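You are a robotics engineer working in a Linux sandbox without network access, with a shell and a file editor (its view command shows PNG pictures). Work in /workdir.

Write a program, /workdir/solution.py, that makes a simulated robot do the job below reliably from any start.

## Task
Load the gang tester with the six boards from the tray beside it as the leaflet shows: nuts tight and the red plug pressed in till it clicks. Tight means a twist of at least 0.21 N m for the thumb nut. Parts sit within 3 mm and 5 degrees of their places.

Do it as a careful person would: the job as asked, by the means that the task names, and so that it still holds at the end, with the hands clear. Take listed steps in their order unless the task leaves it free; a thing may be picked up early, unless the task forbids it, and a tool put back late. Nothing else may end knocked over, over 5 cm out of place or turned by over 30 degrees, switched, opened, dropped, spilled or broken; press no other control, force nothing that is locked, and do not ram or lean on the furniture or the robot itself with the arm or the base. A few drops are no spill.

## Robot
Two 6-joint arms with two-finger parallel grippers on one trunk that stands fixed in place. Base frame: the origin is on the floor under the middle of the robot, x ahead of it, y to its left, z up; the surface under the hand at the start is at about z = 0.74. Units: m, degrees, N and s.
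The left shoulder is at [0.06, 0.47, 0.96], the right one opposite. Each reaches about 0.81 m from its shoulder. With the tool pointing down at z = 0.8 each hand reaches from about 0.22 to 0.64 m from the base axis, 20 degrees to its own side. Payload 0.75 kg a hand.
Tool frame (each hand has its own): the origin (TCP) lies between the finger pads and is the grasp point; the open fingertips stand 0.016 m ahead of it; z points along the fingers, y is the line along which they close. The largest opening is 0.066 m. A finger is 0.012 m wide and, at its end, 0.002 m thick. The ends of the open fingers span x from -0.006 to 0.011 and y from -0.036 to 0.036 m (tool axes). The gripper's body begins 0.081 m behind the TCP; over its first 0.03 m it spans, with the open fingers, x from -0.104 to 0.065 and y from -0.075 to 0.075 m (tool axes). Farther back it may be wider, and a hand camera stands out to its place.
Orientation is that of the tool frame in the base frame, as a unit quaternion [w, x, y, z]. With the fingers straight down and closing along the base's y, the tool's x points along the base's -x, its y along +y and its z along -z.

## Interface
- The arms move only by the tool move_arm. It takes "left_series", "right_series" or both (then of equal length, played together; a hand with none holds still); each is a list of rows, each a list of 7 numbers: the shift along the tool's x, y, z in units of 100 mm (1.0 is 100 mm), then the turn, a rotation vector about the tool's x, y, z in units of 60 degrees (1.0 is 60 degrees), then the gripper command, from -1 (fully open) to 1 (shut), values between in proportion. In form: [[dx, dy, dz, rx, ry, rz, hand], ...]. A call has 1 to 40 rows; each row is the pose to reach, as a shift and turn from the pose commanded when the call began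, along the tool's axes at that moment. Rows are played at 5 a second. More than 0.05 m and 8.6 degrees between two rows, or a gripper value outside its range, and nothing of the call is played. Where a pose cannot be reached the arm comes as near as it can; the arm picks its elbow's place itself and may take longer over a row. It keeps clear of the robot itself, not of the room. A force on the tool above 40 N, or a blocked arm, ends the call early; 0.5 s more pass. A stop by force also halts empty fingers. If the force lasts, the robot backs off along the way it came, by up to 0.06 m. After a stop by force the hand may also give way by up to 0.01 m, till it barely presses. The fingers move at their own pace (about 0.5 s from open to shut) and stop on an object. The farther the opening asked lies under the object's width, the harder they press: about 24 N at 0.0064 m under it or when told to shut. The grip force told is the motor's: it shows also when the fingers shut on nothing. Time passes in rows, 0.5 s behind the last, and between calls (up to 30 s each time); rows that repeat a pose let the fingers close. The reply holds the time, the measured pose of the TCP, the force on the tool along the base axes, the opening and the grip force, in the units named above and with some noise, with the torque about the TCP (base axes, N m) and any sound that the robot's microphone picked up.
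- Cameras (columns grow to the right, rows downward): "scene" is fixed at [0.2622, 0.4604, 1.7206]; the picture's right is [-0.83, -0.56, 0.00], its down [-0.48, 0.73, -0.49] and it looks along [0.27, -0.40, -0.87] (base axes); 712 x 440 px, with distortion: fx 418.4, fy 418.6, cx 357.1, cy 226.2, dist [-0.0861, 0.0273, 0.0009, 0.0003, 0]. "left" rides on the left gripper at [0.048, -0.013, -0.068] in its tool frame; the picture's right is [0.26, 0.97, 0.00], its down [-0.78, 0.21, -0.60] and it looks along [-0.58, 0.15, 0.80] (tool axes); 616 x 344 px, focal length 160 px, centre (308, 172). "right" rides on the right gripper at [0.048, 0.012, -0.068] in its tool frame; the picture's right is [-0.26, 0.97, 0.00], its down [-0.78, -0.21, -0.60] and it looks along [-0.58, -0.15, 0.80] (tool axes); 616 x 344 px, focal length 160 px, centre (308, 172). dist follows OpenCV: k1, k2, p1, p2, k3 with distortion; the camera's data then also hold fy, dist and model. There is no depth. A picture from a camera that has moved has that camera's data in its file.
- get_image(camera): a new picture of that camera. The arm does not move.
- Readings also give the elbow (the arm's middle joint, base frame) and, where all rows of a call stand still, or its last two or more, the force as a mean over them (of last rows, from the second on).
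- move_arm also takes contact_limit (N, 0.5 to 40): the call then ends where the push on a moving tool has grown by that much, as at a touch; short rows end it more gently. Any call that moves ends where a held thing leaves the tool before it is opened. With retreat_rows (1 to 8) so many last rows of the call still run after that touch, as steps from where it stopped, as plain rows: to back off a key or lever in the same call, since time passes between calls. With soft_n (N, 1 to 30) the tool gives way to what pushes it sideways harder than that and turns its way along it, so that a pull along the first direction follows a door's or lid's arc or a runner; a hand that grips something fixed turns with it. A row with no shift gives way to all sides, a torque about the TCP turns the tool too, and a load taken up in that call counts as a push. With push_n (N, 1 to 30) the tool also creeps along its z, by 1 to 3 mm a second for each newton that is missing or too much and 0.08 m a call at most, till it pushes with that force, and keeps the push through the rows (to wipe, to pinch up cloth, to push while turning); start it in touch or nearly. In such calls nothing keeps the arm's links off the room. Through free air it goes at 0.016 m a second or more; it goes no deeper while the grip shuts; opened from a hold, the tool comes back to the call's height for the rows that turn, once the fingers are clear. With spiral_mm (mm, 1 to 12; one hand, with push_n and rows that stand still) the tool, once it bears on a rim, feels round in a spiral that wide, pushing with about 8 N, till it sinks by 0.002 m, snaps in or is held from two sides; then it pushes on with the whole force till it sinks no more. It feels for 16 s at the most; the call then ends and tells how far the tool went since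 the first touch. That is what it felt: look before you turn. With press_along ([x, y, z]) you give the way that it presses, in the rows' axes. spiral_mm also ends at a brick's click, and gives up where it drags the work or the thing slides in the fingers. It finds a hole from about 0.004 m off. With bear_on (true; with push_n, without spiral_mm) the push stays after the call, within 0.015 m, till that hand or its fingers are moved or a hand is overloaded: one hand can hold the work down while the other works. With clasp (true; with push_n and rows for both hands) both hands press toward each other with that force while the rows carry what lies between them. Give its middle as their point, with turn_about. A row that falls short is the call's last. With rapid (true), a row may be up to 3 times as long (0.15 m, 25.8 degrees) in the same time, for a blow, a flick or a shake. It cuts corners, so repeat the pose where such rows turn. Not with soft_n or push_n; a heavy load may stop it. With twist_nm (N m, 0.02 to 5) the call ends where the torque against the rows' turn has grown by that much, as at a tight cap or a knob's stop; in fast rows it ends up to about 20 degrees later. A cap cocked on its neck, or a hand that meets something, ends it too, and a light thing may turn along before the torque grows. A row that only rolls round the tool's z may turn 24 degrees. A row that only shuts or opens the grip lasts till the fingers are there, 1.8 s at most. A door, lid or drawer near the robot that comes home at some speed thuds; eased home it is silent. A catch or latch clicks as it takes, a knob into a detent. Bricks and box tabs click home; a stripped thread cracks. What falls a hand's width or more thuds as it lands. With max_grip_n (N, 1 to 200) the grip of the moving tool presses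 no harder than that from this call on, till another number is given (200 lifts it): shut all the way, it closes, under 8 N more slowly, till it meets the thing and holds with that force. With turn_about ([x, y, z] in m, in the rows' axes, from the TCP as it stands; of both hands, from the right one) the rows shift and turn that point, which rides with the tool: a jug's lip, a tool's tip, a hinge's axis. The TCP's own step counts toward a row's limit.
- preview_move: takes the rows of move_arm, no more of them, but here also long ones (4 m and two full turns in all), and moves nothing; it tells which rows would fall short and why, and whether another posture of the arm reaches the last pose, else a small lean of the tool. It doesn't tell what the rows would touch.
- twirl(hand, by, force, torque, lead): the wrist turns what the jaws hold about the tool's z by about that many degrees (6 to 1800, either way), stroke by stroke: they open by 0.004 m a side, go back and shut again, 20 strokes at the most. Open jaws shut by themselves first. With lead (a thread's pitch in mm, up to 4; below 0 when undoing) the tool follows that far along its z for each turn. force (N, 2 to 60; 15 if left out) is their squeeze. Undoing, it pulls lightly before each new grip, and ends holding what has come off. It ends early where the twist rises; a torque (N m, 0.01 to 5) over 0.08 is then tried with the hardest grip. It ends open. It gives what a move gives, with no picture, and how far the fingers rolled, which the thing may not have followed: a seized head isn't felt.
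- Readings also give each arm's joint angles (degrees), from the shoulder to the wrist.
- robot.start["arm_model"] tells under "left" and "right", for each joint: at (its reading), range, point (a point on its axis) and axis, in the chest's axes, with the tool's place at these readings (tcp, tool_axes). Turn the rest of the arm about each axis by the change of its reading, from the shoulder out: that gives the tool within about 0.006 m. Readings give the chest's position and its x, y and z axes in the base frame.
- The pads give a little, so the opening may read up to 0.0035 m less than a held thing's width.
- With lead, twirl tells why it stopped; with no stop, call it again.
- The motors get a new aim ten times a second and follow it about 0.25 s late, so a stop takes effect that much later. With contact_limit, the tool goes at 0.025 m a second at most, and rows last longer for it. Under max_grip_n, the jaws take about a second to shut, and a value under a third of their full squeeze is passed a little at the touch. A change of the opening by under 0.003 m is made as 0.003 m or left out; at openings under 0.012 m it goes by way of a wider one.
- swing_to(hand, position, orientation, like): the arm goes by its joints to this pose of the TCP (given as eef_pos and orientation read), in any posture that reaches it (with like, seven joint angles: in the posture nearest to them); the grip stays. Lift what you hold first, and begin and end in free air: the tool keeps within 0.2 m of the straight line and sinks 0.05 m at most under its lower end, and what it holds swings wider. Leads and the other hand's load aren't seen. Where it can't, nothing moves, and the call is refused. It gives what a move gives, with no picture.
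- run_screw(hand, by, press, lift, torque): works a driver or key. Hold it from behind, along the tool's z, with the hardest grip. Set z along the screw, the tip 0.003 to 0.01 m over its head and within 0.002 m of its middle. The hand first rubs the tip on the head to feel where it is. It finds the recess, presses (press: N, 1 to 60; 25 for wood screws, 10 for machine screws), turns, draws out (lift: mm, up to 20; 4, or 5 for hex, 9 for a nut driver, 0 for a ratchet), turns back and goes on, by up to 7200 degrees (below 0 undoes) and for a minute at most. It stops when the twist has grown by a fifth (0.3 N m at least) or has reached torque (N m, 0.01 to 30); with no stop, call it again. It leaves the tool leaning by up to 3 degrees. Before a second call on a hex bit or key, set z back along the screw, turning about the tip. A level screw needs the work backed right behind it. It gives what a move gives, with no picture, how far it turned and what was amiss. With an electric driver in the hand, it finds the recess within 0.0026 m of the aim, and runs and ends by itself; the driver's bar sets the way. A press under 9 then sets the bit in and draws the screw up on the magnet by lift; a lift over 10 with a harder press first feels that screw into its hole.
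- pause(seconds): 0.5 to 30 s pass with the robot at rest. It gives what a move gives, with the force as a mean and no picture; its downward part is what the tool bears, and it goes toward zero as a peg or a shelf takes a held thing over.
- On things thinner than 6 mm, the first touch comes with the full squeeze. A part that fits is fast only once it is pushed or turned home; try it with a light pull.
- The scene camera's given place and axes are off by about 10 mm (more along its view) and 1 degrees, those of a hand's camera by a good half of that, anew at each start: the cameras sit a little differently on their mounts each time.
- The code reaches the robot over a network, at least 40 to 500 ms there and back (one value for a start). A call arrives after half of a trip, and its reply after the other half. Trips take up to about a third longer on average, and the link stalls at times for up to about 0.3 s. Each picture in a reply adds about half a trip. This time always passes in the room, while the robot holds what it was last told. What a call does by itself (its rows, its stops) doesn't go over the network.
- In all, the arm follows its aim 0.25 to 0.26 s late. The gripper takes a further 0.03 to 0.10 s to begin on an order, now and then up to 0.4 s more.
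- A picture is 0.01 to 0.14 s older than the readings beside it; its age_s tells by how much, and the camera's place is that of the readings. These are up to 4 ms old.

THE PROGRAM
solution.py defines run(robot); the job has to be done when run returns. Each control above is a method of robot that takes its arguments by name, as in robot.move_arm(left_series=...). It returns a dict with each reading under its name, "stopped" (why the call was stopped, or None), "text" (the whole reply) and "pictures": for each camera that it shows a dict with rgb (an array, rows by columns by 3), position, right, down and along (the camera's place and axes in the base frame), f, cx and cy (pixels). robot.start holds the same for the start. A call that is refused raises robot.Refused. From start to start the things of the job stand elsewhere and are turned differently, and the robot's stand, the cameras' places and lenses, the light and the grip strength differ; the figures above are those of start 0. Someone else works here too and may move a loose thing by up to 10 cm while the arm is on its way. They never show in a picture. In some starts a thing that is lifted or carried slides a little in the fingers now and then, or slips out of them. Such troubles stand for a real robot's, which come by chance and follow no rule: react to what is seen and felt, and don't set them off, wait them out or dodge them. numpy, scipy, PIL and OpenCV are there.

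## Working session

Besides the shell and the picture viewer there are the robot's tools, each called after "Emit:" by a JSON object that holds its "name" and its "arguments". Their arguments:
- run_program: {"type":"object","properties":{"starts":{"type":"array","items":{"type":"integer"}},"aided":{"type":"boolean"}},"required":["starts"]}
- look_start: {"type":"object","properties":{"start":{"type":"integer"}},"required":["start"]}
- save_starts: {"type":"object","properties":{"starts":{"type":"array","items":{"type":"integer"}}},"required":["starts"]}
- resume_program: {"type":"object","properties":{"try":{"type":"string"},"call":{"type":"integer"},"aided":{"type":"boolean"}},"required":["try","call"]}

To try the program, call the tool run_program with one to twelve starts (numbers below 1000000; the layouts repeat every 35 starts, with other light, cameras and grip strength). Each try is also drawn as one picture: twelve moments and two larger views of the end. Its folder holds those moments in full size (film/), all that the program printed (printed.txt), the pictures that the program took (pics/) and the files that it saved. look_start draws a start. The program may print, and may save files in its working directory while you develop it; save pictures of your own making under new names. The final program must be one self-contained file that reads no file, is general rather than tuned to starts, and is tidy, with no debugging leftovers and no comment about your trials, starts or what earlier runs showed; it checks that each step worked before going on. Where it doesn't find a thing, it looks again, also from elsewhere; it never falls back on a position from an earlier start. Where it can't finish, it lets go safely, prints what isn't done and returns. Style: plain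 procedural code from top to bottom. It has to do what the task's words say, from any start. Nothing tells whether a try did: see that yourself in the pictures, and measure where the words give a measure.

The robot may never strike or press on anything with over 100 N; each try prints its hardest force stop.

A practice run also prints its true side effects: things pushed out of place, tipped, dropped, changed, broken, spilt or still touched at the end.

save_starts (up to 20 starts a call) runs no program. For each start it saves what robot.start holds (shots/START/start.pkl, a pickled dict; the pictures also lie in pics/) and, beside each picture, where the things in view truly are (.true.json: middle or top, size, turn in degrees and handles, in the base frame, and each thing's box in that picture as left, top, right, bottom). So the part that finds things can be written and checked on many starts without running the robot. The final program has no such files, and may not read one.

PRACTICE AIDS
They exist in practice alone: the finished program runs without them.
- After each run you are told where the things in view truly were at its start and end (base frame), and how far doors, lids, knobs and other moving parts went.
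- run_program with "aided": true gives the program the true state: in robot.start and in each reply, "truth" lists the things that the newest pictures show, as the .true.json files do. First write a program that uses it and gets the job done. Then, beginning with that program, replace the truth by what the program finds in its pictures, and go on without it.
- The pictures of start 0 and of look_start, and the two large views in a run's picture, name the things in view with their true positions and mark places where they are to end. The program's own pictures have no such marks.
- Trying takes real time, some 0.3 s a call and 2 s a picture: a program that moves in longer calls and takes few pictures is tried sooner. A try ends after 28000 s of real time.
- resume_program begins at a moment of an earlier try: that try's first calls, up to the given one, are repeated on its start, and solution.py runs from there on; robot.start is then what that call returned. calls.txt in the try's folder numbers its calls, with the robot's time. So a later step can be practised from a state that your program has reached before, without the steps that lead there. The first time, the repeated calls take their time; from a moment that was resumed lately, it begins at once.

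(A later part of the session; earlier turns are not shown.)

```bash
cd /workdir; cat src/p7.py src/p8n.py src/p9.py
```

```text
# ---------------------------------------------------------------- choosing a grip

# For each kind: the ways to grip it (place along it, turn, width), their height, how low the fingertips go,
# how far above its seat it first meets something, and how high it may seem to stand when it is in.
GRASP = dict(board=Record(ways=[(0, 0, 0.056), (-0.004, 0, 0.056), (-0.009, 0, 0.056)], z=0.0008, low=-0.003, entry=0.004, play=0.0019),
             head=Record(ways=[(-0.008, 0, 0.0438), (-0.014, 0, 0.0438), (0, 0, 0.0438), (0, 90, 0.05)], z=0.012, low=0.003, entry=0.010, play=0.0019),
             bar=Record(ways=[(0, 0, 0.024), (0.02, 0, 0.024), (-0.02, 0, 0.024)], z=0.007, low=0.002, entry=0.025, play=0.0022),
             nut=Record(ways=[(0, 0, 0.0276)], z=0.0095, low=0.002, entry=0.0075, play=0.0037),
             plug=Record(ways=[(0, 0, 0.0212), (0, 90, 0.0304)], z=0.024, low=0.014, entry=0.005, play=0.0022))
TIP, SPARE, HOVER, TOUCH = np.array([[-0.004, 0, 0.016], [0.010, 0, 0.016]]), 0.012, 0.009, 0.002


def grip_pose(kind, x, yaw, pitch, roll):
    """The hand's pose in a thing's frame, its fingers passing through the grip's place down to the lowest level allowed."""
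    spec = GRASP[kind]
    T = tool_pose([x, 0, spec.z], yaw, pitch, roll) @ frame([-0.003, 0, 0])
    return T @ frame([0, 0, (spec.low - apply(T, TIP)[:, 2].min()) / T[2, 2]])


def opening(width):
    return min(width + SPARE, 0.066)


def alike(kind, T):
    """The poses in which a thing looks as it does at T."""
    return [T @ frame(R=rz(a)) for a in range(0, 360, max(LOOKS[kind][0], 20))]


def stance(arm, T, height):
    """A cost for working at a pose and above it, by the joints' nearness to their limits; infinite if out of reach."""
    q = np.array([joints(arm, raised(T, h)) for h in (0, height)])
    if (q < LOWEST).any() or (q > HIGHEST).any() or q[:, 2].min() < 29:
        return np.inf
    return max(0, 44 - q[:, 2].min()) ** 2 / 30 + max(0, q[:, 1].max() - 66) + max(0, np.abs(q[:, 5]).max() - 160) / 10


def crowding(width, T, scene):
    """A cost for how near the hand comes to other things: open on its way down to a pose, and closed there."""
    room = clearance(fingers(T, max(width, 0)), scene, 0.008)
    for h in (0, 0.015, 0.035):
        S = raised(T, h)
        room = clearance(fingers(S, opening(width)), scene, room) if room > 0 else room
        room = clearance([(PALM, S)], scene, room + 0.004) - 0.004 if room > 0 else room
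    return np.inf if room < 0.0005 else (0.008 - room) * 250


def best_source(arm, things, G, width, sources):
    """The cost, the thing and its pose, for the source that is easiest to take with a given grip."""
    best = (np.inf, None, None)
    for cost, thing, S in sorted(((stance(arm, S @ G, 0.02), t, S) for t, S in sources), key=lambda start: start[0]):
        if cost < best[0] - 0.4:
            cost += crowding(width, raised(S @ G, TOUCH), obstacles(things, thing))
            best = min(best, (cost, thing, S), key=lambda start: start[0])
    return best


def choose_grip(arms, things, kind, sources, targets):
    """The best way for one arm to take one of the sources, each a thing and its pose, to one of the targets."""
    ends, best = [], Record(cost=np.inf)
    for arm, (rank, (x, yaw, width)), pitch, roll in product(arms, enumerate(GRASP[kind].ways), range(-57, 58, 3), (0, 180)):
        G = grip_pose(kind, x, yaw, pitch, roll)
        sight = np.degrees(np.arccos(unit(apply(G, arm.eye[:3, 3]) - [x, 0, 0])[2]))
        cost, way = abs(pitch) / 20 + max(0, sight - 25) / 15 + rank / 3, Record(arm=arm, G=G, width=width, start=(0,))
        ends += [(cost + stance(arm, D @ G, GRASP[kind].entry + HOVER), way, D) for D in targets]
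    for cost, way, D in sorted(ends, key=lambda end: end[0]):
        if cost + way.start[0] < best.cost - 0.4:
            cost += crowding(way.width, raised(D @ way.G, TOUCH / 4), obstacles(things))
        if cost + way.start[0] < best.cost - 0.4:
            way.start = way.start if way.start[1:] else best_source(way.arm, things, way.G, way.width, sources)
            if cost + way.start[0] < best.cost:
                best = Record(cost=cost + way.start[0], thing=way.start[1], source=way.start[2], target=D, **vars(way))
    return best


def free_spots(things, kind):
    """Poses on the table in front of the tester, where both arms can take a thing with any grip."""
    spots = [frame([x, y, ON_TABLE[kind]], rz(yaw)) for x, y in product((-0.21, -0.25), (0.03, 0.11, -0.05)) for yaw in range(0, 360, 30)]
    return [T for T in spots if clearance([(BODY[kind], T)], [(TESTER, np.eye(4))] + placed(things), 0.021) > 0.02]


def route(arms, things, kind, choice, targets):
    """The next carry for one of some things: straight to the seat, or else to a spot from which a better grip can be had."""
    sources = [(thing, T) for thing in choice for T in alike(kind, resting(thing.pose))]
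    things = [t for t in things if len(choice) > 1 or t is not choice[0]]
    direct = choose_grip(arms, things, kind, sources, targets)
    if direct.cost < 4.5:
        return direct
    onward = choose_grip(arms, things, kind, [(None, T) for T in free_spots(things, kind)], targets)
    if direct.cost <= onward.cost + 1:
        return direct
    relay = choose_grip(arms, things, kind, sources, alike(kind, onward.source))
    return relay if relay.cost < np.inf else direct


def cheapest(moves, extra):
    """The move of least cost, once an extra cost that is slow to work out has been added."""
    best = Record(cost=np.inf)
    for move in sorted(moves, key=lambda m: m.cost):
        if move.cost < best.cost - 0.4:
            move.cost += extra(move)
            best = move if move.cost < best.cost else best
    return best


def righting_grip(arms, things, thing):
    """The grip on an overturned thing that comes most nearly from its upper side."""
    spec, floor, grips = GRASP[thing.kind], lowest(thing.kind, thing.pose) + 0.001, []
    for arm, S, (x, yaw, width), pitch, roll in product(arms, alike(thing.kind, thing.pose), spec.ways, range(-180, 180, 3), (0, 180)):
        T = S @ tool_pose([x, 0, spec.z], yaw, pitch, roll) @ frame([-0.003, 0, 0])
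        if T[2, 2] < -0.65 and abs(T[2, 1]) < 0.5:
            T = T @ frame([0, 0, (max(floor, T[2, 3] - spec.z + spec.low) - apply(T, TIP)[:, 2].min()) / T[2, 2]])
            grips.append(Record(cost=abs(pitch) / 6 + stance(arm, T, 0.02) - 2 * T[2, 0], arm=arm, G=inv(S) @ T, width=width,
                                thing=thing, source=S, target=None))
    return cheapest(grips, lambda g: crowding(g.width, raised(g.source @ g.G, TOUCH / 2), obstacles(things, thing)))


def laying(arm, things):
    """The most nearly upright pose that the hand can give its load on a free spot of the table."""
    kind, G = arm.load.kind, inv(arm.held)
    axis, spots = unit(np.cross([0, 0, 1], G[:3, 2])), free_spots(things, kind)
    for tilt in range(0, 120, 4):
        poses = [T @ nudge(np.r_[0, 0, 0, tilt * axis]) for T in spots]
        poses = [raised(T, -lowest(kind, T)) for T in poses]
        best = cheapest([Record(cost=stance(arm, T @ G, 0.05), pose=T) for T in poses],
                        lambda m: crowding(arm.gap, raised(m.pose @ G, -TOUCH if tilt else TOUCH), obstacles(things)))
        if best.cost < 6:
            return best.pose
    raise Trouble(f'no free spot for a {kind}')


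def way_out(things, thing):
    """The shift that gets a thing farthest from the others without taking it through any of them, or else any small one."""
    scene, best = [(TESTER, np.eye(4))] + placed(things, thing), (-1, rz(np.random.uniform(0, 360))[0] * 0.02)
    for direction in circle(0, 0, 1, 24):
        least = 0.002
        for length in np.arange(0, 0.13, 0.01):
            T = frame([*length * np.array(direction), TOUCH]) @ thing.pose
            room = clearance([(BODY[thing.kind], T)], scene, 0.05)
            least = least if length else min(least, room - 0.001)
            if room < least or not (-0.27 < T[0, 3] < 0.13 and abs(T[1, 3]) < 0.48):
                break
            merit = room - 0.1 * length - 0.05 * T[0, 3] + 0.02 * abs(T[:2, 2] @ direction)
            best = (merit, T[:3, 3] - thing.pose[:3, 3]) if length > 0.015 and merit > best[0] else best
    return best[1] * [1, 1, 0]


def dragging(arms, things, thing):
    """How to set the shut fingertips on the middle of a thing and draw it into the open."""
    body, shift, moves = BODY[thing.kind], way_out(things, thing), []
    above = Record(pose=tool_pose(apply(thing.pose, np.mean(body.bounds, 0)) + [0, 0, 0.1]), f=1, centre=0)
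    top = apply(above.pose, [0, 0, cast(above, [(body, thing.pose)], [(0, 0)])[0][0]])
    for arm, yaw, pitch, roll in product(arms, range(0, 360, 30), (0, 15, 30), (0, 180)):
        T = tool_pose(top, yaw, pitch, roll) @ frame([-0.0045, 0, -0.016])
        moves.append(Record(cost=pitch / 20 + stance(arm, T, 0.03) + stance(arm, frame(shift) @ T, 0.03), arm=arm,
                            G=inv(thing.pose) @ T, width=-SPARE, thing=thing, source=thing.pose, target=None, shift=shift))
    return cheapest(moves, lambda m: sum(
        crowding(m.width, frame(part * shift) @ m.source @ m.G, obstacles(things, thing)) for part in (0, 0.5, 1)))


def plan(arms, things, kind, targets):
    """The next move toward filling a seat, if there is one. Things that lie astray come first, as they may be in the way."""
    stock = loose(things, kind)
    strays, stored = ([t for t in stock if astray(t, things) == wanted] for wanted in (True, False))
    for choice in [[t] for t in strays] + [stored] * (len(stored) > 1) + [[t] for t in stored]:
        thing = choice[0]
        move = route(arms, things, kind, choice, targets) if thing.pose[2, 2] > 0.7 else Record(cost=np.inf)
        if move.cost == np.inf and len(choice) == 1 and thing.pose[2, 2] < UPRIGHT:
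            move = righting_grip(arms, things, thing)
        if move.cost == np.inf and len(choice) == 1 and not (kind == 'board' and abs(thing.pose[2, 3] - IN_TRAY) < 0.005):
            move = dragging(arms, things, thing)
        if move.cost < np.inf:
            return move
    return None


def seats():
    """Where everything belongs, in the order of the leaflet; what is hard to reach comes first in each step."""
    columns = (0, COLUMN, -COLUMN)
    nests = [frame([0, y, 0], rz(a)) for y, a in product(columns, (0, 180))]
    return ([('board', nest @ frame([0.066, 0, 0.0555])) for nest in nests]
            + [('head', nest @ frame([0.033, 0, 0.0577])) for nest in nests]
            + [('bar', frame([0, y, 0.0764])) for y in columns] + [('nut', frame([0, y, 0.0955])) for y in columns]
            + [('plug', frame([-0.0598, -0.1488, 0.046]))])


# ---------------------------------------------------------------- turning a nut

TURNING, LEAD, TWIST = raised(grip_pose('nut', 0, 0, 42, 0), 0.0015), 0.00125, 0.3


def stroke(arm, centre):
    """The headings, clockwise, over which the hand can turn a nut."""
    outward = centre - apply(arm.base, shoulder(arm.side))
    headings = np.degrees(np.arctan2(outward[1], outward[0])) + np.arange(60, -61, -2)
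    return [a for a in headings if joints(arm, frame(centre, rz(a)) @ TURNING)[2] > 41]


def facing(arm):
    return heading(locate(arm) @ inv(TURNING))


def swing(arm, centre, last, **options):
    """Turn the hand about the upright through a point, on to a heading."""
    first = facing(arm)
    headings = np.linspace(first, last, int(abs(last - first) / 7.5) + 2)
    play(arm, [joints(arm, frame(centre, rz(a)) @ TURNING) for a in headings], touching=True, **options)


def turn_nut(arm, nut, first, last):
    """Grip a nut, turn it, let go and go back. Tells whether its twist ended the stroke."""
    width, centre, stalled = GRASP['nut'].ways[0][2], nut.pose[:3, 3], False
    set_fingers(arm, 0)
    if abs(arm.gap - width) > 0.003:
        raise Trouble('the fingers missed a nut')
    try:
        swing(arm, centre, last, push=3 * (centre[2] > BAR_TOP + 0.006), twist_nm=TWIST)
    except Trouble as trouble:
        stalled = 'torque' in str(trouble)
        if not stalled:
            raise
    nut.pose = frame([*centre[:2], max(BAR_TOP, centre[2] - LEAD * (first - facing(arm)) / 360)])
    set_fingers(arm, opening(width))
    anchor(arm)
    swing(arm, nut.pose[:3, 3], first)
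    return stalled


def gauge(arm, things, nut):
    """Measure how high a nut stands on its stud."""
    view = look(arm, things)
    scene = FIXED + view.hand + placed(things, nut)
    found = max((fit(view, BODY['nut'], raised(nut.pose, h), scene, [0.0005, 0.0005, 0.004, 0.1, 0.1, 0.1]) for h in (-0.003, 0, 0.003)),
                key=lambda f: f.share)
    if found.share > 0.47:
        nut.pose = frame([*nut.pose[:2, 3], found.pose[2, 3]])


def tighten(arm, things, nut):
    """Run a nut down stroke by stroke. Tells whether it is tight: down on the bar, its twist has ended three strokes."""
    headings, stalled, stalls = stroke(arm, nut.pose[:3, 3]), False, 0
    start, arm.grip = frame(nut.pose[:3, 3], rz(headings[0])) @ TURNING, 1 - opening(GRASP['nut'].ways[0][2]) / 0.033
    travel(arm, things, within_reach(arm, raised(start, 0.025)))
    look(arm, things)
    slide(arm, start)
    for count in range(40):
        if stalled or count % 6 == 0:
            gauge(arm, things, nut)
        stalls += stalled and nut.pose[2, 3] < BAR_TOP + 0.0012
        if stalls == 3:
            break
        stalled = turn_nut(arm, nut, headings[0], headings[-1])
    play(arm, upward(arm, arm.q, 0.03), 0.012)
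    return stalls == 3


# ---------------------------------------------------------------- the job

def recover(arm, things):
    """Get the hand empty and clear after a step that didn't work."""
    for attempt in range(4):
        try:
            if not arm.load or arm.gap < 0.012 or attempt > 1:
                return clear_off(arm, things)
            play(arm, upward(arm, arm.q, 0.02), 0.012)
            return set_down(arm, things, laying(arm, things))
        except Trouble as trouble:
            print(trouble)


def carry_out(arms, things, move, seat):
    """Make one move. After anything but a plain carry that went well, the thing is in doubt."""
    arm, thing = move.arm, move.thing
    try:
        park(arms[arm is arms[0]], things)
        if move.width < 0:
            drag(arm, things, move)
        else:
            pick(arm, things, move)
            target = laying(arm, things) if move.target is None else move.target
            (fit_in if apart(target, seat) < 0.01 else set_down)(arm, things, target)
        thing.sure = move.target is not None
    except Trouble as trouble:
        print(trouble)
        recover(arm, things)
        thing.sure = False


def occupants(arms, things, kind, seat):
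    """The loose things that have been seen to sit in a seat, with their true poses. The plug must have clicked."""
    pairs = product(loose(things, kind), alike(kind, seat))
    if kind == 'plug':
        return [(thing, seat) for thing, T in pairs if any(map(clicked, arms)) and apart(thing.pose, T) < 0.008]
    return [(thing, T) for thing, T in pairs if seated(kind, thing.pose, T, 0.0006)]


def install(arms, things, kind, seat):
    """Fill one seat. Gives the thing that sits there."""
    patience = 24
    while patience > 0:
        take_stock(arms, things, kind)
        if not occupants(arms, things, kind, seat):
            move = plan(arms, things, kind, alike(kind, seat))
            patience -= 1 if move else 6
            if move:
                carry_out(arms, things, move, seat)
            else:
                things[:] = [t for t in things if t.kind != kind or t.state == 'set']
        for thing, pose in occupants(arms, things, kind, seat):
            thing.state, thing.pose = 'set', pose
            return thing
    raise Trouble(f'no {kind} could be seated')


def fasten(arms, things, nut):
    """Tighten a nut with the arm that has the longer stroke there."""
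    other, arm = sorted(arms, key=lambda a: len(stroke(a, nut.pose[:3, 3])))
    for _ in range(3):
        try:
            park(other, things)
            if tighten(arm, things, nut):
                return
        except Trouble as trouble:
            print(trouble)
            recover(arm, things)
    raise Trouble('a nut does not get tight')


def prepare(robot):
    left, right = arms = [connect(robot, 'left', -1), connect(robot, 'right', 1)]
    play(left, [posture(left, *REST)])
    views = calibrate(right) + calibrate(left)
    leaflet = max(map(find_leaflet, views[::len(LOOKOUTS)]), key=lambda f: f.share)
    things = [fixture('leaflet', leaflet.pose), fixture('stand', nudge(right.error[18:24]) @ right.base)]
    for view, kind in product(views, LOOKS):
        update(things, view, kind, thorough=True)
    for view in survey(arms, things) if any(lost(things, kind) for kind in LOOKS) else ():
        update_all(things, view)
        if not any(lost(things, kind) for kind in LOOKS):
            break
    for thing in things:
        thing.sure = True
    return arms, things


def run(robot):
    arms, things, steps = [], [], seats()
    try:
        arms, things = prepare(robot)
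        while steps:
            kind, seat = steps[0]
            thing = install(arms, things, kind, seat)
            if kind == 'nut':
                fasten(arms, things, thing)
            steps.pop(0)
    except (Trouble, robot.Refused) as trouble:
        print(trouble)
    for arm in arms:
        with suppress(Trouble, robot.Refused):
            if arm.load:
                recover(arm, things)
            arm.grip = -1.0
            park(arm, things)
    for kind, seat in steps:
        print(f'not done: the {kind} at x = {seat[0, 3]:.3f}, y = {seat[1, 3]:.3f} of the tester')
    if not steps:
        print('done: boards, heads and bars seated, nuts tight, plug clicked in')
```

```bash
cd /workdir; cat src/p8.py
```

```text
# ---------------------------------------------------------------- looking about

# Where a hand looks from (base frame, for the right hand): x, y, z, yaw, pitch, roll.
LOOKOUTS = [(0.47, -0.12, 1.0, 20, 35, 170), (0.36, 0.0, 0.92, 25, 28, 170), (0.50, -0.08, 0.93, 30, 10, 0),
            (0.56, -0.33, 0.97, 5, 35, 185), (0.44, -0.36, 0.98, 5, 25, 185)]
REST = (0.36, -0.40, 1.0, 0, 15, 190)


def connect(robot, name, side):
    arm = Record(robot=robot, name=name, side=side, grip=-1.0, load=None, held=None, heard='',
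                 base=None, error=np.zeros(len(ERROR)), doubt=np.diag(ERROR ** 2),
                 seen_at=np.zeros(6), balance=np.ones(3, np.float32))
    note(arm, robot.start)
    anchor(arm)
    return arm


def posture(arm, x, y, z, yaw, pitch, roll):
    return inverse(arm.side, tool_pose([x, arm.side * y, z], arm.side * yaw, pitch, arm.side * roll))


def parked(arm):
    return np.abs(arm.q - posture(arm, *REST)).max() < 5


def park(arm, things):
    if not parked(arm):
        travel(arm, things, posture(arm, *REST))


def look(arm, things):
    view = snap(arm)
    load = [(BODY[arm.load.kind], locate(arm) @ arm.held)] if arm.load else []
    view.placed = learn(arm, view, placed(things) + load)
    view.hand = fingers(locate(arm), arm.gap)
    return view


def update_all(things, view):
    for kind in LOOKS:
        update(things, view, kind)


def calibrate(arm):
    """Look the table over, and learn from that where the camera sits on the hand and how the arm errs. Gives the pictures."""
    views = []
    for lookout in LOOKOUTS:
        play(arm, [posture(arm, *lookout)])
        views.append(snap(arm))
    play(arm, [posture(arm, *REST)])
    arm.eye = max((find_fingers(view) for view in views), key=lambda f: f[0])[1]
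    if not find_tester(arm, views) or not any([learn(arm, view) for view in views]):
        raise Trouble('the tester is not in sight')
    for view in views:
        T = locate(arm, view.q)
        view.pose, view.hand = T @ arm.eye, fingers(T, view.gap)
    return views


def survey(arms, things):
    """Pictures from where the hand is, and then from one place after another, never quite the same."""
    arms = sorted(arms, key=parked)
    yield look(arms[0], things)
    for (arm, other), lookout in product((arms, arms[::-1]), LOOKOUTS):
        with suppress(Trouble):
            park(other, things)
            arm.grip = -1.0
            travel(arm, things, posture(arm, *lookout + np.random.uniform([-0.03, -0.03, 0, -10, 0, 0], [0.02, 0.03, 0.02, 10, 5, 0])))
            yield look(arm, things)


def viewpoints(arm, things, thing):
    """Up to three postures from which a hand sees a thing closely: from above, and from sides that lie well apart."""
    p, size = apply(thing.pose, middle(thing.kind)[:3, 3]), LOOKS[thing.kind][1]
    rim, options, chosen = p + [(x, y, size / 2) for x, y in circle(0, 0, size, 6)], [], []
    for yaw, pitch, roll in product(np.arange(0, 360, 30) + np.random.uniform(0, 30), (8, 25, 42, 58), (0, 180)):
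        T = tool_pose(p, yaw, pitch, roll) @ frame([-0.025, 0, -0.045 - 1.5 * size])
        cost, eye = stance(arm, T, 0.02), Record(pose=T @ arm.eye, f=1, centre=0)
        if cost < 5 and clearance([(PALM, T)] + fingers(T, 0.066), obstacles(things), 0.013) > 0.012:
            sight = apply(inv(eye.pose), rim)
            hidden = np.mean(cast(eye, obstacles(things, thing), pixel(eye, sight))[0] < np.linalg.norm(sight, axis=1) - 0.01)
            options.append(Record(cost=cost / 20 + hidden, q=joints(arm, T), way=unit(eye.pose[:3, 3] - p)))
    while options and len(chosen) < 3:
        chosen.append(max(options, key=lambda o: min([np.linalg.norm(o.way - c.way) for c in chosen], default=o.way[2]) - o.cost))
    return chosen


def examine(arms, things, thing):
    """Look at a thing from close by to learn how it lies, and forget it if it is not there."""
    def worth(option):
        arm, chosen = option
        return 2 + np.std([c.way for c in chosen], 0).sum() - sum(c.cost for c in chosen) / 3 - parked(arm) / 4 if chosen else 0

    (arm, chosen), views = max(((arm, viewpoints(arm, things, thing)) for arm in arms), key=worth), []
    for spot in chosen:
        with suppress(Trouble):
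            park(arms[arm is arms[0]], things)
            arm.grip = -1.0
            travel(arm, things, spot.q)
            views.append(look(arm, things))
    pose = identify(views, thing.kind, thing.pose, obstacles(things, thing)) if views else None
    thing.pose, thing.state, thing.sure = pose, 'fallen', True
    things[:] = [t for t in things if t.pose is not None]


def take_stock(arms, things, kind):
    """Look about and examine what shows, till no thing of a kind is missing or in doubt."""
    if not lost(things, kind) and all(thing.sure for thing in loose(things, kind)):
        return
    tried = []
    for view in survey(arms, things):
        update_all(things, view)
        for thing in [t for t in loose(things, kind) if not t.sure]:
            examine(arms, things, thing)
        if lost(things, kind):
            compare(view, kind, obstacles(things) + view.hand)
            for p in odd_blobs(view, kind)[:2]:
                if lost(things, kind) and all(np.linalg.norm(p - q) > 0.025 for q in tried):
                    tried.append(p)
                    things.append(Record(kind=kind, state='fallen', merit=1, view=None, pose=frame(p) @ inv(middle(kind))))
                    examine(arms, things, things[-1])
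        if not lost(things, kind):
            return


# ---------------------------------------------------------------- taking up and setting down

PRESS, CATCH = 6, 0.005


def fit_load(arm, view, scene):
    """Fit the load to a picture: as it was held, unless its having slid fits clearly better, the more so in a flat view."""
    body, T = BODY[arm.load.kind], locate(arm)
    slips = [T @ frame([0.002 * x, 0, 0.002 * z], ry(5 * a)) @ arm.held for x, z, a in product(range(-6, 7), range(-6, 7), range(-3, 4))]
    starts = [T @ arm.held, slips[search(view, body, T @ arm.held, scene, slips).argmax()]]
    pinched = np.abs(arm.held[1, :3])
    sigma = np.r_[0.004 - 0.0033 * pinched, 0.7 + 5.3 * pinched]
    kept = fit(view, body, starts[0], scene, np.minimum(sigma, [0.0007] * 3 + [0.7] * 3), (3, 2, 2))
    slid = max((fit(view, body, S, scene, sigma, (3, 2, 2)) for S in starts), key=lambda f: f.share)
    flatness = max(0, 0.45 - abs(unit(apply(inv(kept.pose), view.pose[:3, 3]))[2]))
    return kept if slid.share < kept.share + 20 / (kept.count + 100) - 0.04 + flatness / 2 else slid


def check_load(arm, things):
    """Measure how the load sits in the fingers, and give its pose."""
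    view = look(arm, things)
    found = fit_load(arm, view, FIXED + view.hand + placed(things))
    if found.share > 0.55 and found.count > 40:
        arm.held = inv(locate(arm)) @ found.pose
    return locate(arm) @ arm.held


def clear_off(arm, things):
    """Open the hand and lift it clear. What it held counts as missing."""
    if arm.load:
        arm.load.merit, arm.load = 0, None
    things[:] = [t for t in things if t.merit > 0]
    set_fingers(arm, opening(arm.gap) if arm.gap > 0.012 else 0.066)
    play(arm, upward(arm, arm.q, max(0.01, 0.15 - locate(arm)[2, 3])))


def sighted(things, view, thing, expected):
    """The thing's pose as this picture shows it, turned as expected."""
    if thing.state == 'fallen':
        follow(things, view, thing)
    if thing.view is not view:
        thing.merit = 0
        raise Trouble(f'a {thing.kind} is not where it was')
    seen = min(alike(thing.kind, resting(thing.pose)), key=lambda T: np.abs(between(expected, T)[3:]).max())
    seen = seen @ frame(R=rz(-between(expected, seen)[5])) if thing.kind == 'nut' else seen
    if apart(seen, expected) > 0.015 or np.abs(between(expected, seen)[3:]).max() > 10:
        raise Trouble(f'a {thing.kind} has moved')
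    return seen


def reach(arm, things, grip):
    """Bring the fingers to just above their place at a thing, steering by the pictures. Gives the thing's pose."""
    thing = grip.thing
    arm.grip = 1 - opening(grip.width) / 0.033
    travel(arm, things, within_reach(arm, raised(grip.source @ grip.G, 0.04)))
    thing.merit = 1
    view = look(arm, things)
    update_all(things, view)
    source = sighted(things, view, thing, grip.source)
    if crowding(grip.width - 0.003, raised(source @ grip.G, TOUCH), obstacles(things, thing)) == np.inf:
        raise Trouble(f'no room to take a {thing.kind}')
    slide(arm, raised(source @ grip.G, 0.015))
    view = look(arm, things)
    update(things, view, thing.kind)
    return sighted(things, view, thing, source)


def drag(arm, things, move):
    """Draw a thing along under the fingertips."""
    T = raised(reach(arm, things, move) @ move.G, -TOUCH)
    slide(arm, T, 0.006, True)
    play(arm, [arm.goal] + straight(arm, T, frame(move.shift) @ T), 0.006, True, PRESS)
    move.thing.pose, move.thing.merit = frame(move.shift) @ move.thing.pose, 1
    ease(arm)
    clear_off(arm, things)


def pick(arm, things, grip):
    thing, source = grip.thing, reach(arm, things, grip)
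    goal = raised(source @ grip.G, -0.0033 * (thing.kind == 'board'))
    slide(arm, goal, 0.006)
    miss = (goal - locate(arm))[:3, 3]
    if np.linalg.norm(miss * [1, 1, 0.7]) > 0.0035:
        slide(arm, frame(miss / 2) @ goal, 0.006)
    if (locate(arm) - goal)[2, 3] > 0.006:
        raise Trouble(f'the fingers do not get down beside a {thing.kind}')
    ease(arm)
    set_fingers(arm, 0)
    if not -0.005 < arm.gap - grip.width < 0.002:
        raise Trouble(f'the fingers missed a {thing.kind}')
    held = inv(locate(arm)) @ source
    arm.load, thing.state = thing, 'held'
    arm.held = frame(held[:3, 3] * [1, 0, 1], inv(grip.G)[:3, :3])
    play(arm, upward(arm, arm.q, 0.03), 0.012)
    check_load(arm, things)


def standing_off(kind, P, target):
    """How far the highest corner of a thing stands above its place."""
    corners = BODY[kind].corners * [1, 1, 0]
    return (apply(P, corners) - apply(target, corners))[:, 2].max()


def seated(kind, P, target, extra=0):
    return (standing_off(kind, P, target) < GRASP[kind].play + extra and apart(P, target) < 0.002 + extra
            and np.abs(between(target, P)[3:]).max() < 11)


def settle(arm, things, target):
    """Press the load lightly onto its place, steer it by the pictures and work it about till it drops in."""
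    kind, shift = arm.load.kind, np.zeros(2)
    entry = height = GRASP[kind].entry
    for turn in range(7):
        depth = max(0, height - 0.002)
        ring = circle(*shift, min(0.001 + 0.0004 * turn, 0.003 if height else 0.0015), 8) if turn else []
        goals = [target @ frame([x, y, depth]) @ inv(arm.held) for x, y in [shift] + ring + [shift]]
        down = straight(arm, locate(arm, arm.goal), goals[0])
        play(arm, down + [within_reach(arm, T) for T in goals[1:]], 0.004, True, [0] * len(down) + [PRESS] * len(goals[1:]))
        P = check_load(arm, things)
        if seated(kind, P, target):
            return True
        off = between(target, P)
        if off[2] > entry + 0.008:
            raise Trouble(f'something is in the way of a {kind}')
        shift, height = np.clip(shift - 0.6 * off[:2], -0.005, 0.005), off[2] if off[2] > entry - 0.003 else 0
    return False


def press_home(arm):
    """Push the load straight down, harder and harder, till it clicks."""
    q = joints(arm, raised(locate(arm), -0.002))
    for push in range(9, 36, 3):
        if arm.force[2] < 32 and not clicked(arm):
            play(arm, [q], 0.004, True, push)
    return clicked(arm)


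def clicked(arm):
    return 'snap' in arm.heard or 'click' in arm.heard


def approach(arm, things, target):
    """Bring the load to just above its place."""
    height = GRASP[arm.load.kind].entry + HOVER
    travel(arm, things, within_reach(arm, raised(target @ inv(arm.held), height + 0.02), 30))
    check_load(arm, things)
    slide(arm, raised(target @ inv(arm.held), height))
    check_load(arm, things)


def inspect(view, thing, things, target):
    """Fit a thing where it was let go. Where the picture agrees as well with its standing over the target, that holds."""
    body, scene = BODY[thing.kind], FIXED + view.hand + placed(things, thing)
    free = fit(view, body, thing.pose, scene, [0.01] * 3 + [5] * 3)
    over = fit(view, body, target, scene, [0.001, 0.001, 0.0013, 0.5, 0.5, 3])
    return over if over.share > free.share - 0.04 else free


def release(arm, things, target):
    """Let go, back off, and see where the thing has come to lie. If it doesn't show, it counts as missing."""
    thing = arm.load
    thing.pose, thing.state, thing.merit, arm.load = locate(arm) @ arm.held, 'loose', 1, None
    ease(arm)
    set_fingers(arm, opening(arm.gap))
    play(arm, upward(arm, arm.q, 0.03), 0.012)
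    found = inspect(look(arm, things), thing, things, target)
    thing.pose = found.pose
    if found.share < 0.55:
        thing.merit = 0
        raise Trouble(f'a {thing.kind} does not show where it was let go')


def set_down(arm, things, target):
    approach(arm, things, target)
    slide(arm, raised(target @ inv(arm.held), -0.003), 0.006, True)
    if target[2, 2] > UPRIGHT:
        return release(arm, things, target)
    ease(arm)
    clear_off(arm, things)


def fit_in(arm, things, target):
    """Seat the load and let it go. The plug first rests on its catch and is then pressed home."""
    kind, arm.heard = arm.load.kind, ''
    rest = raised(target, CATCH * (kind == 'plug'))
    for _ in range(3):
        approach(arm, things, rest)
        T = raised(target @ inv(arm.held), 0.005)
        if crowding(arm.gap - 0.003, T, obstacles(things)) == np.inf or joints(arm, T)[2] < 25:
            raise Trouble(f'a {kind} has slid too far in the fingers')
        if settle(arm, things, rest) and (kind != 'plug' or press_home(arm)):
            return release(arm, things, target)
    raise Trouble(f'a {kind} does not go in')
```

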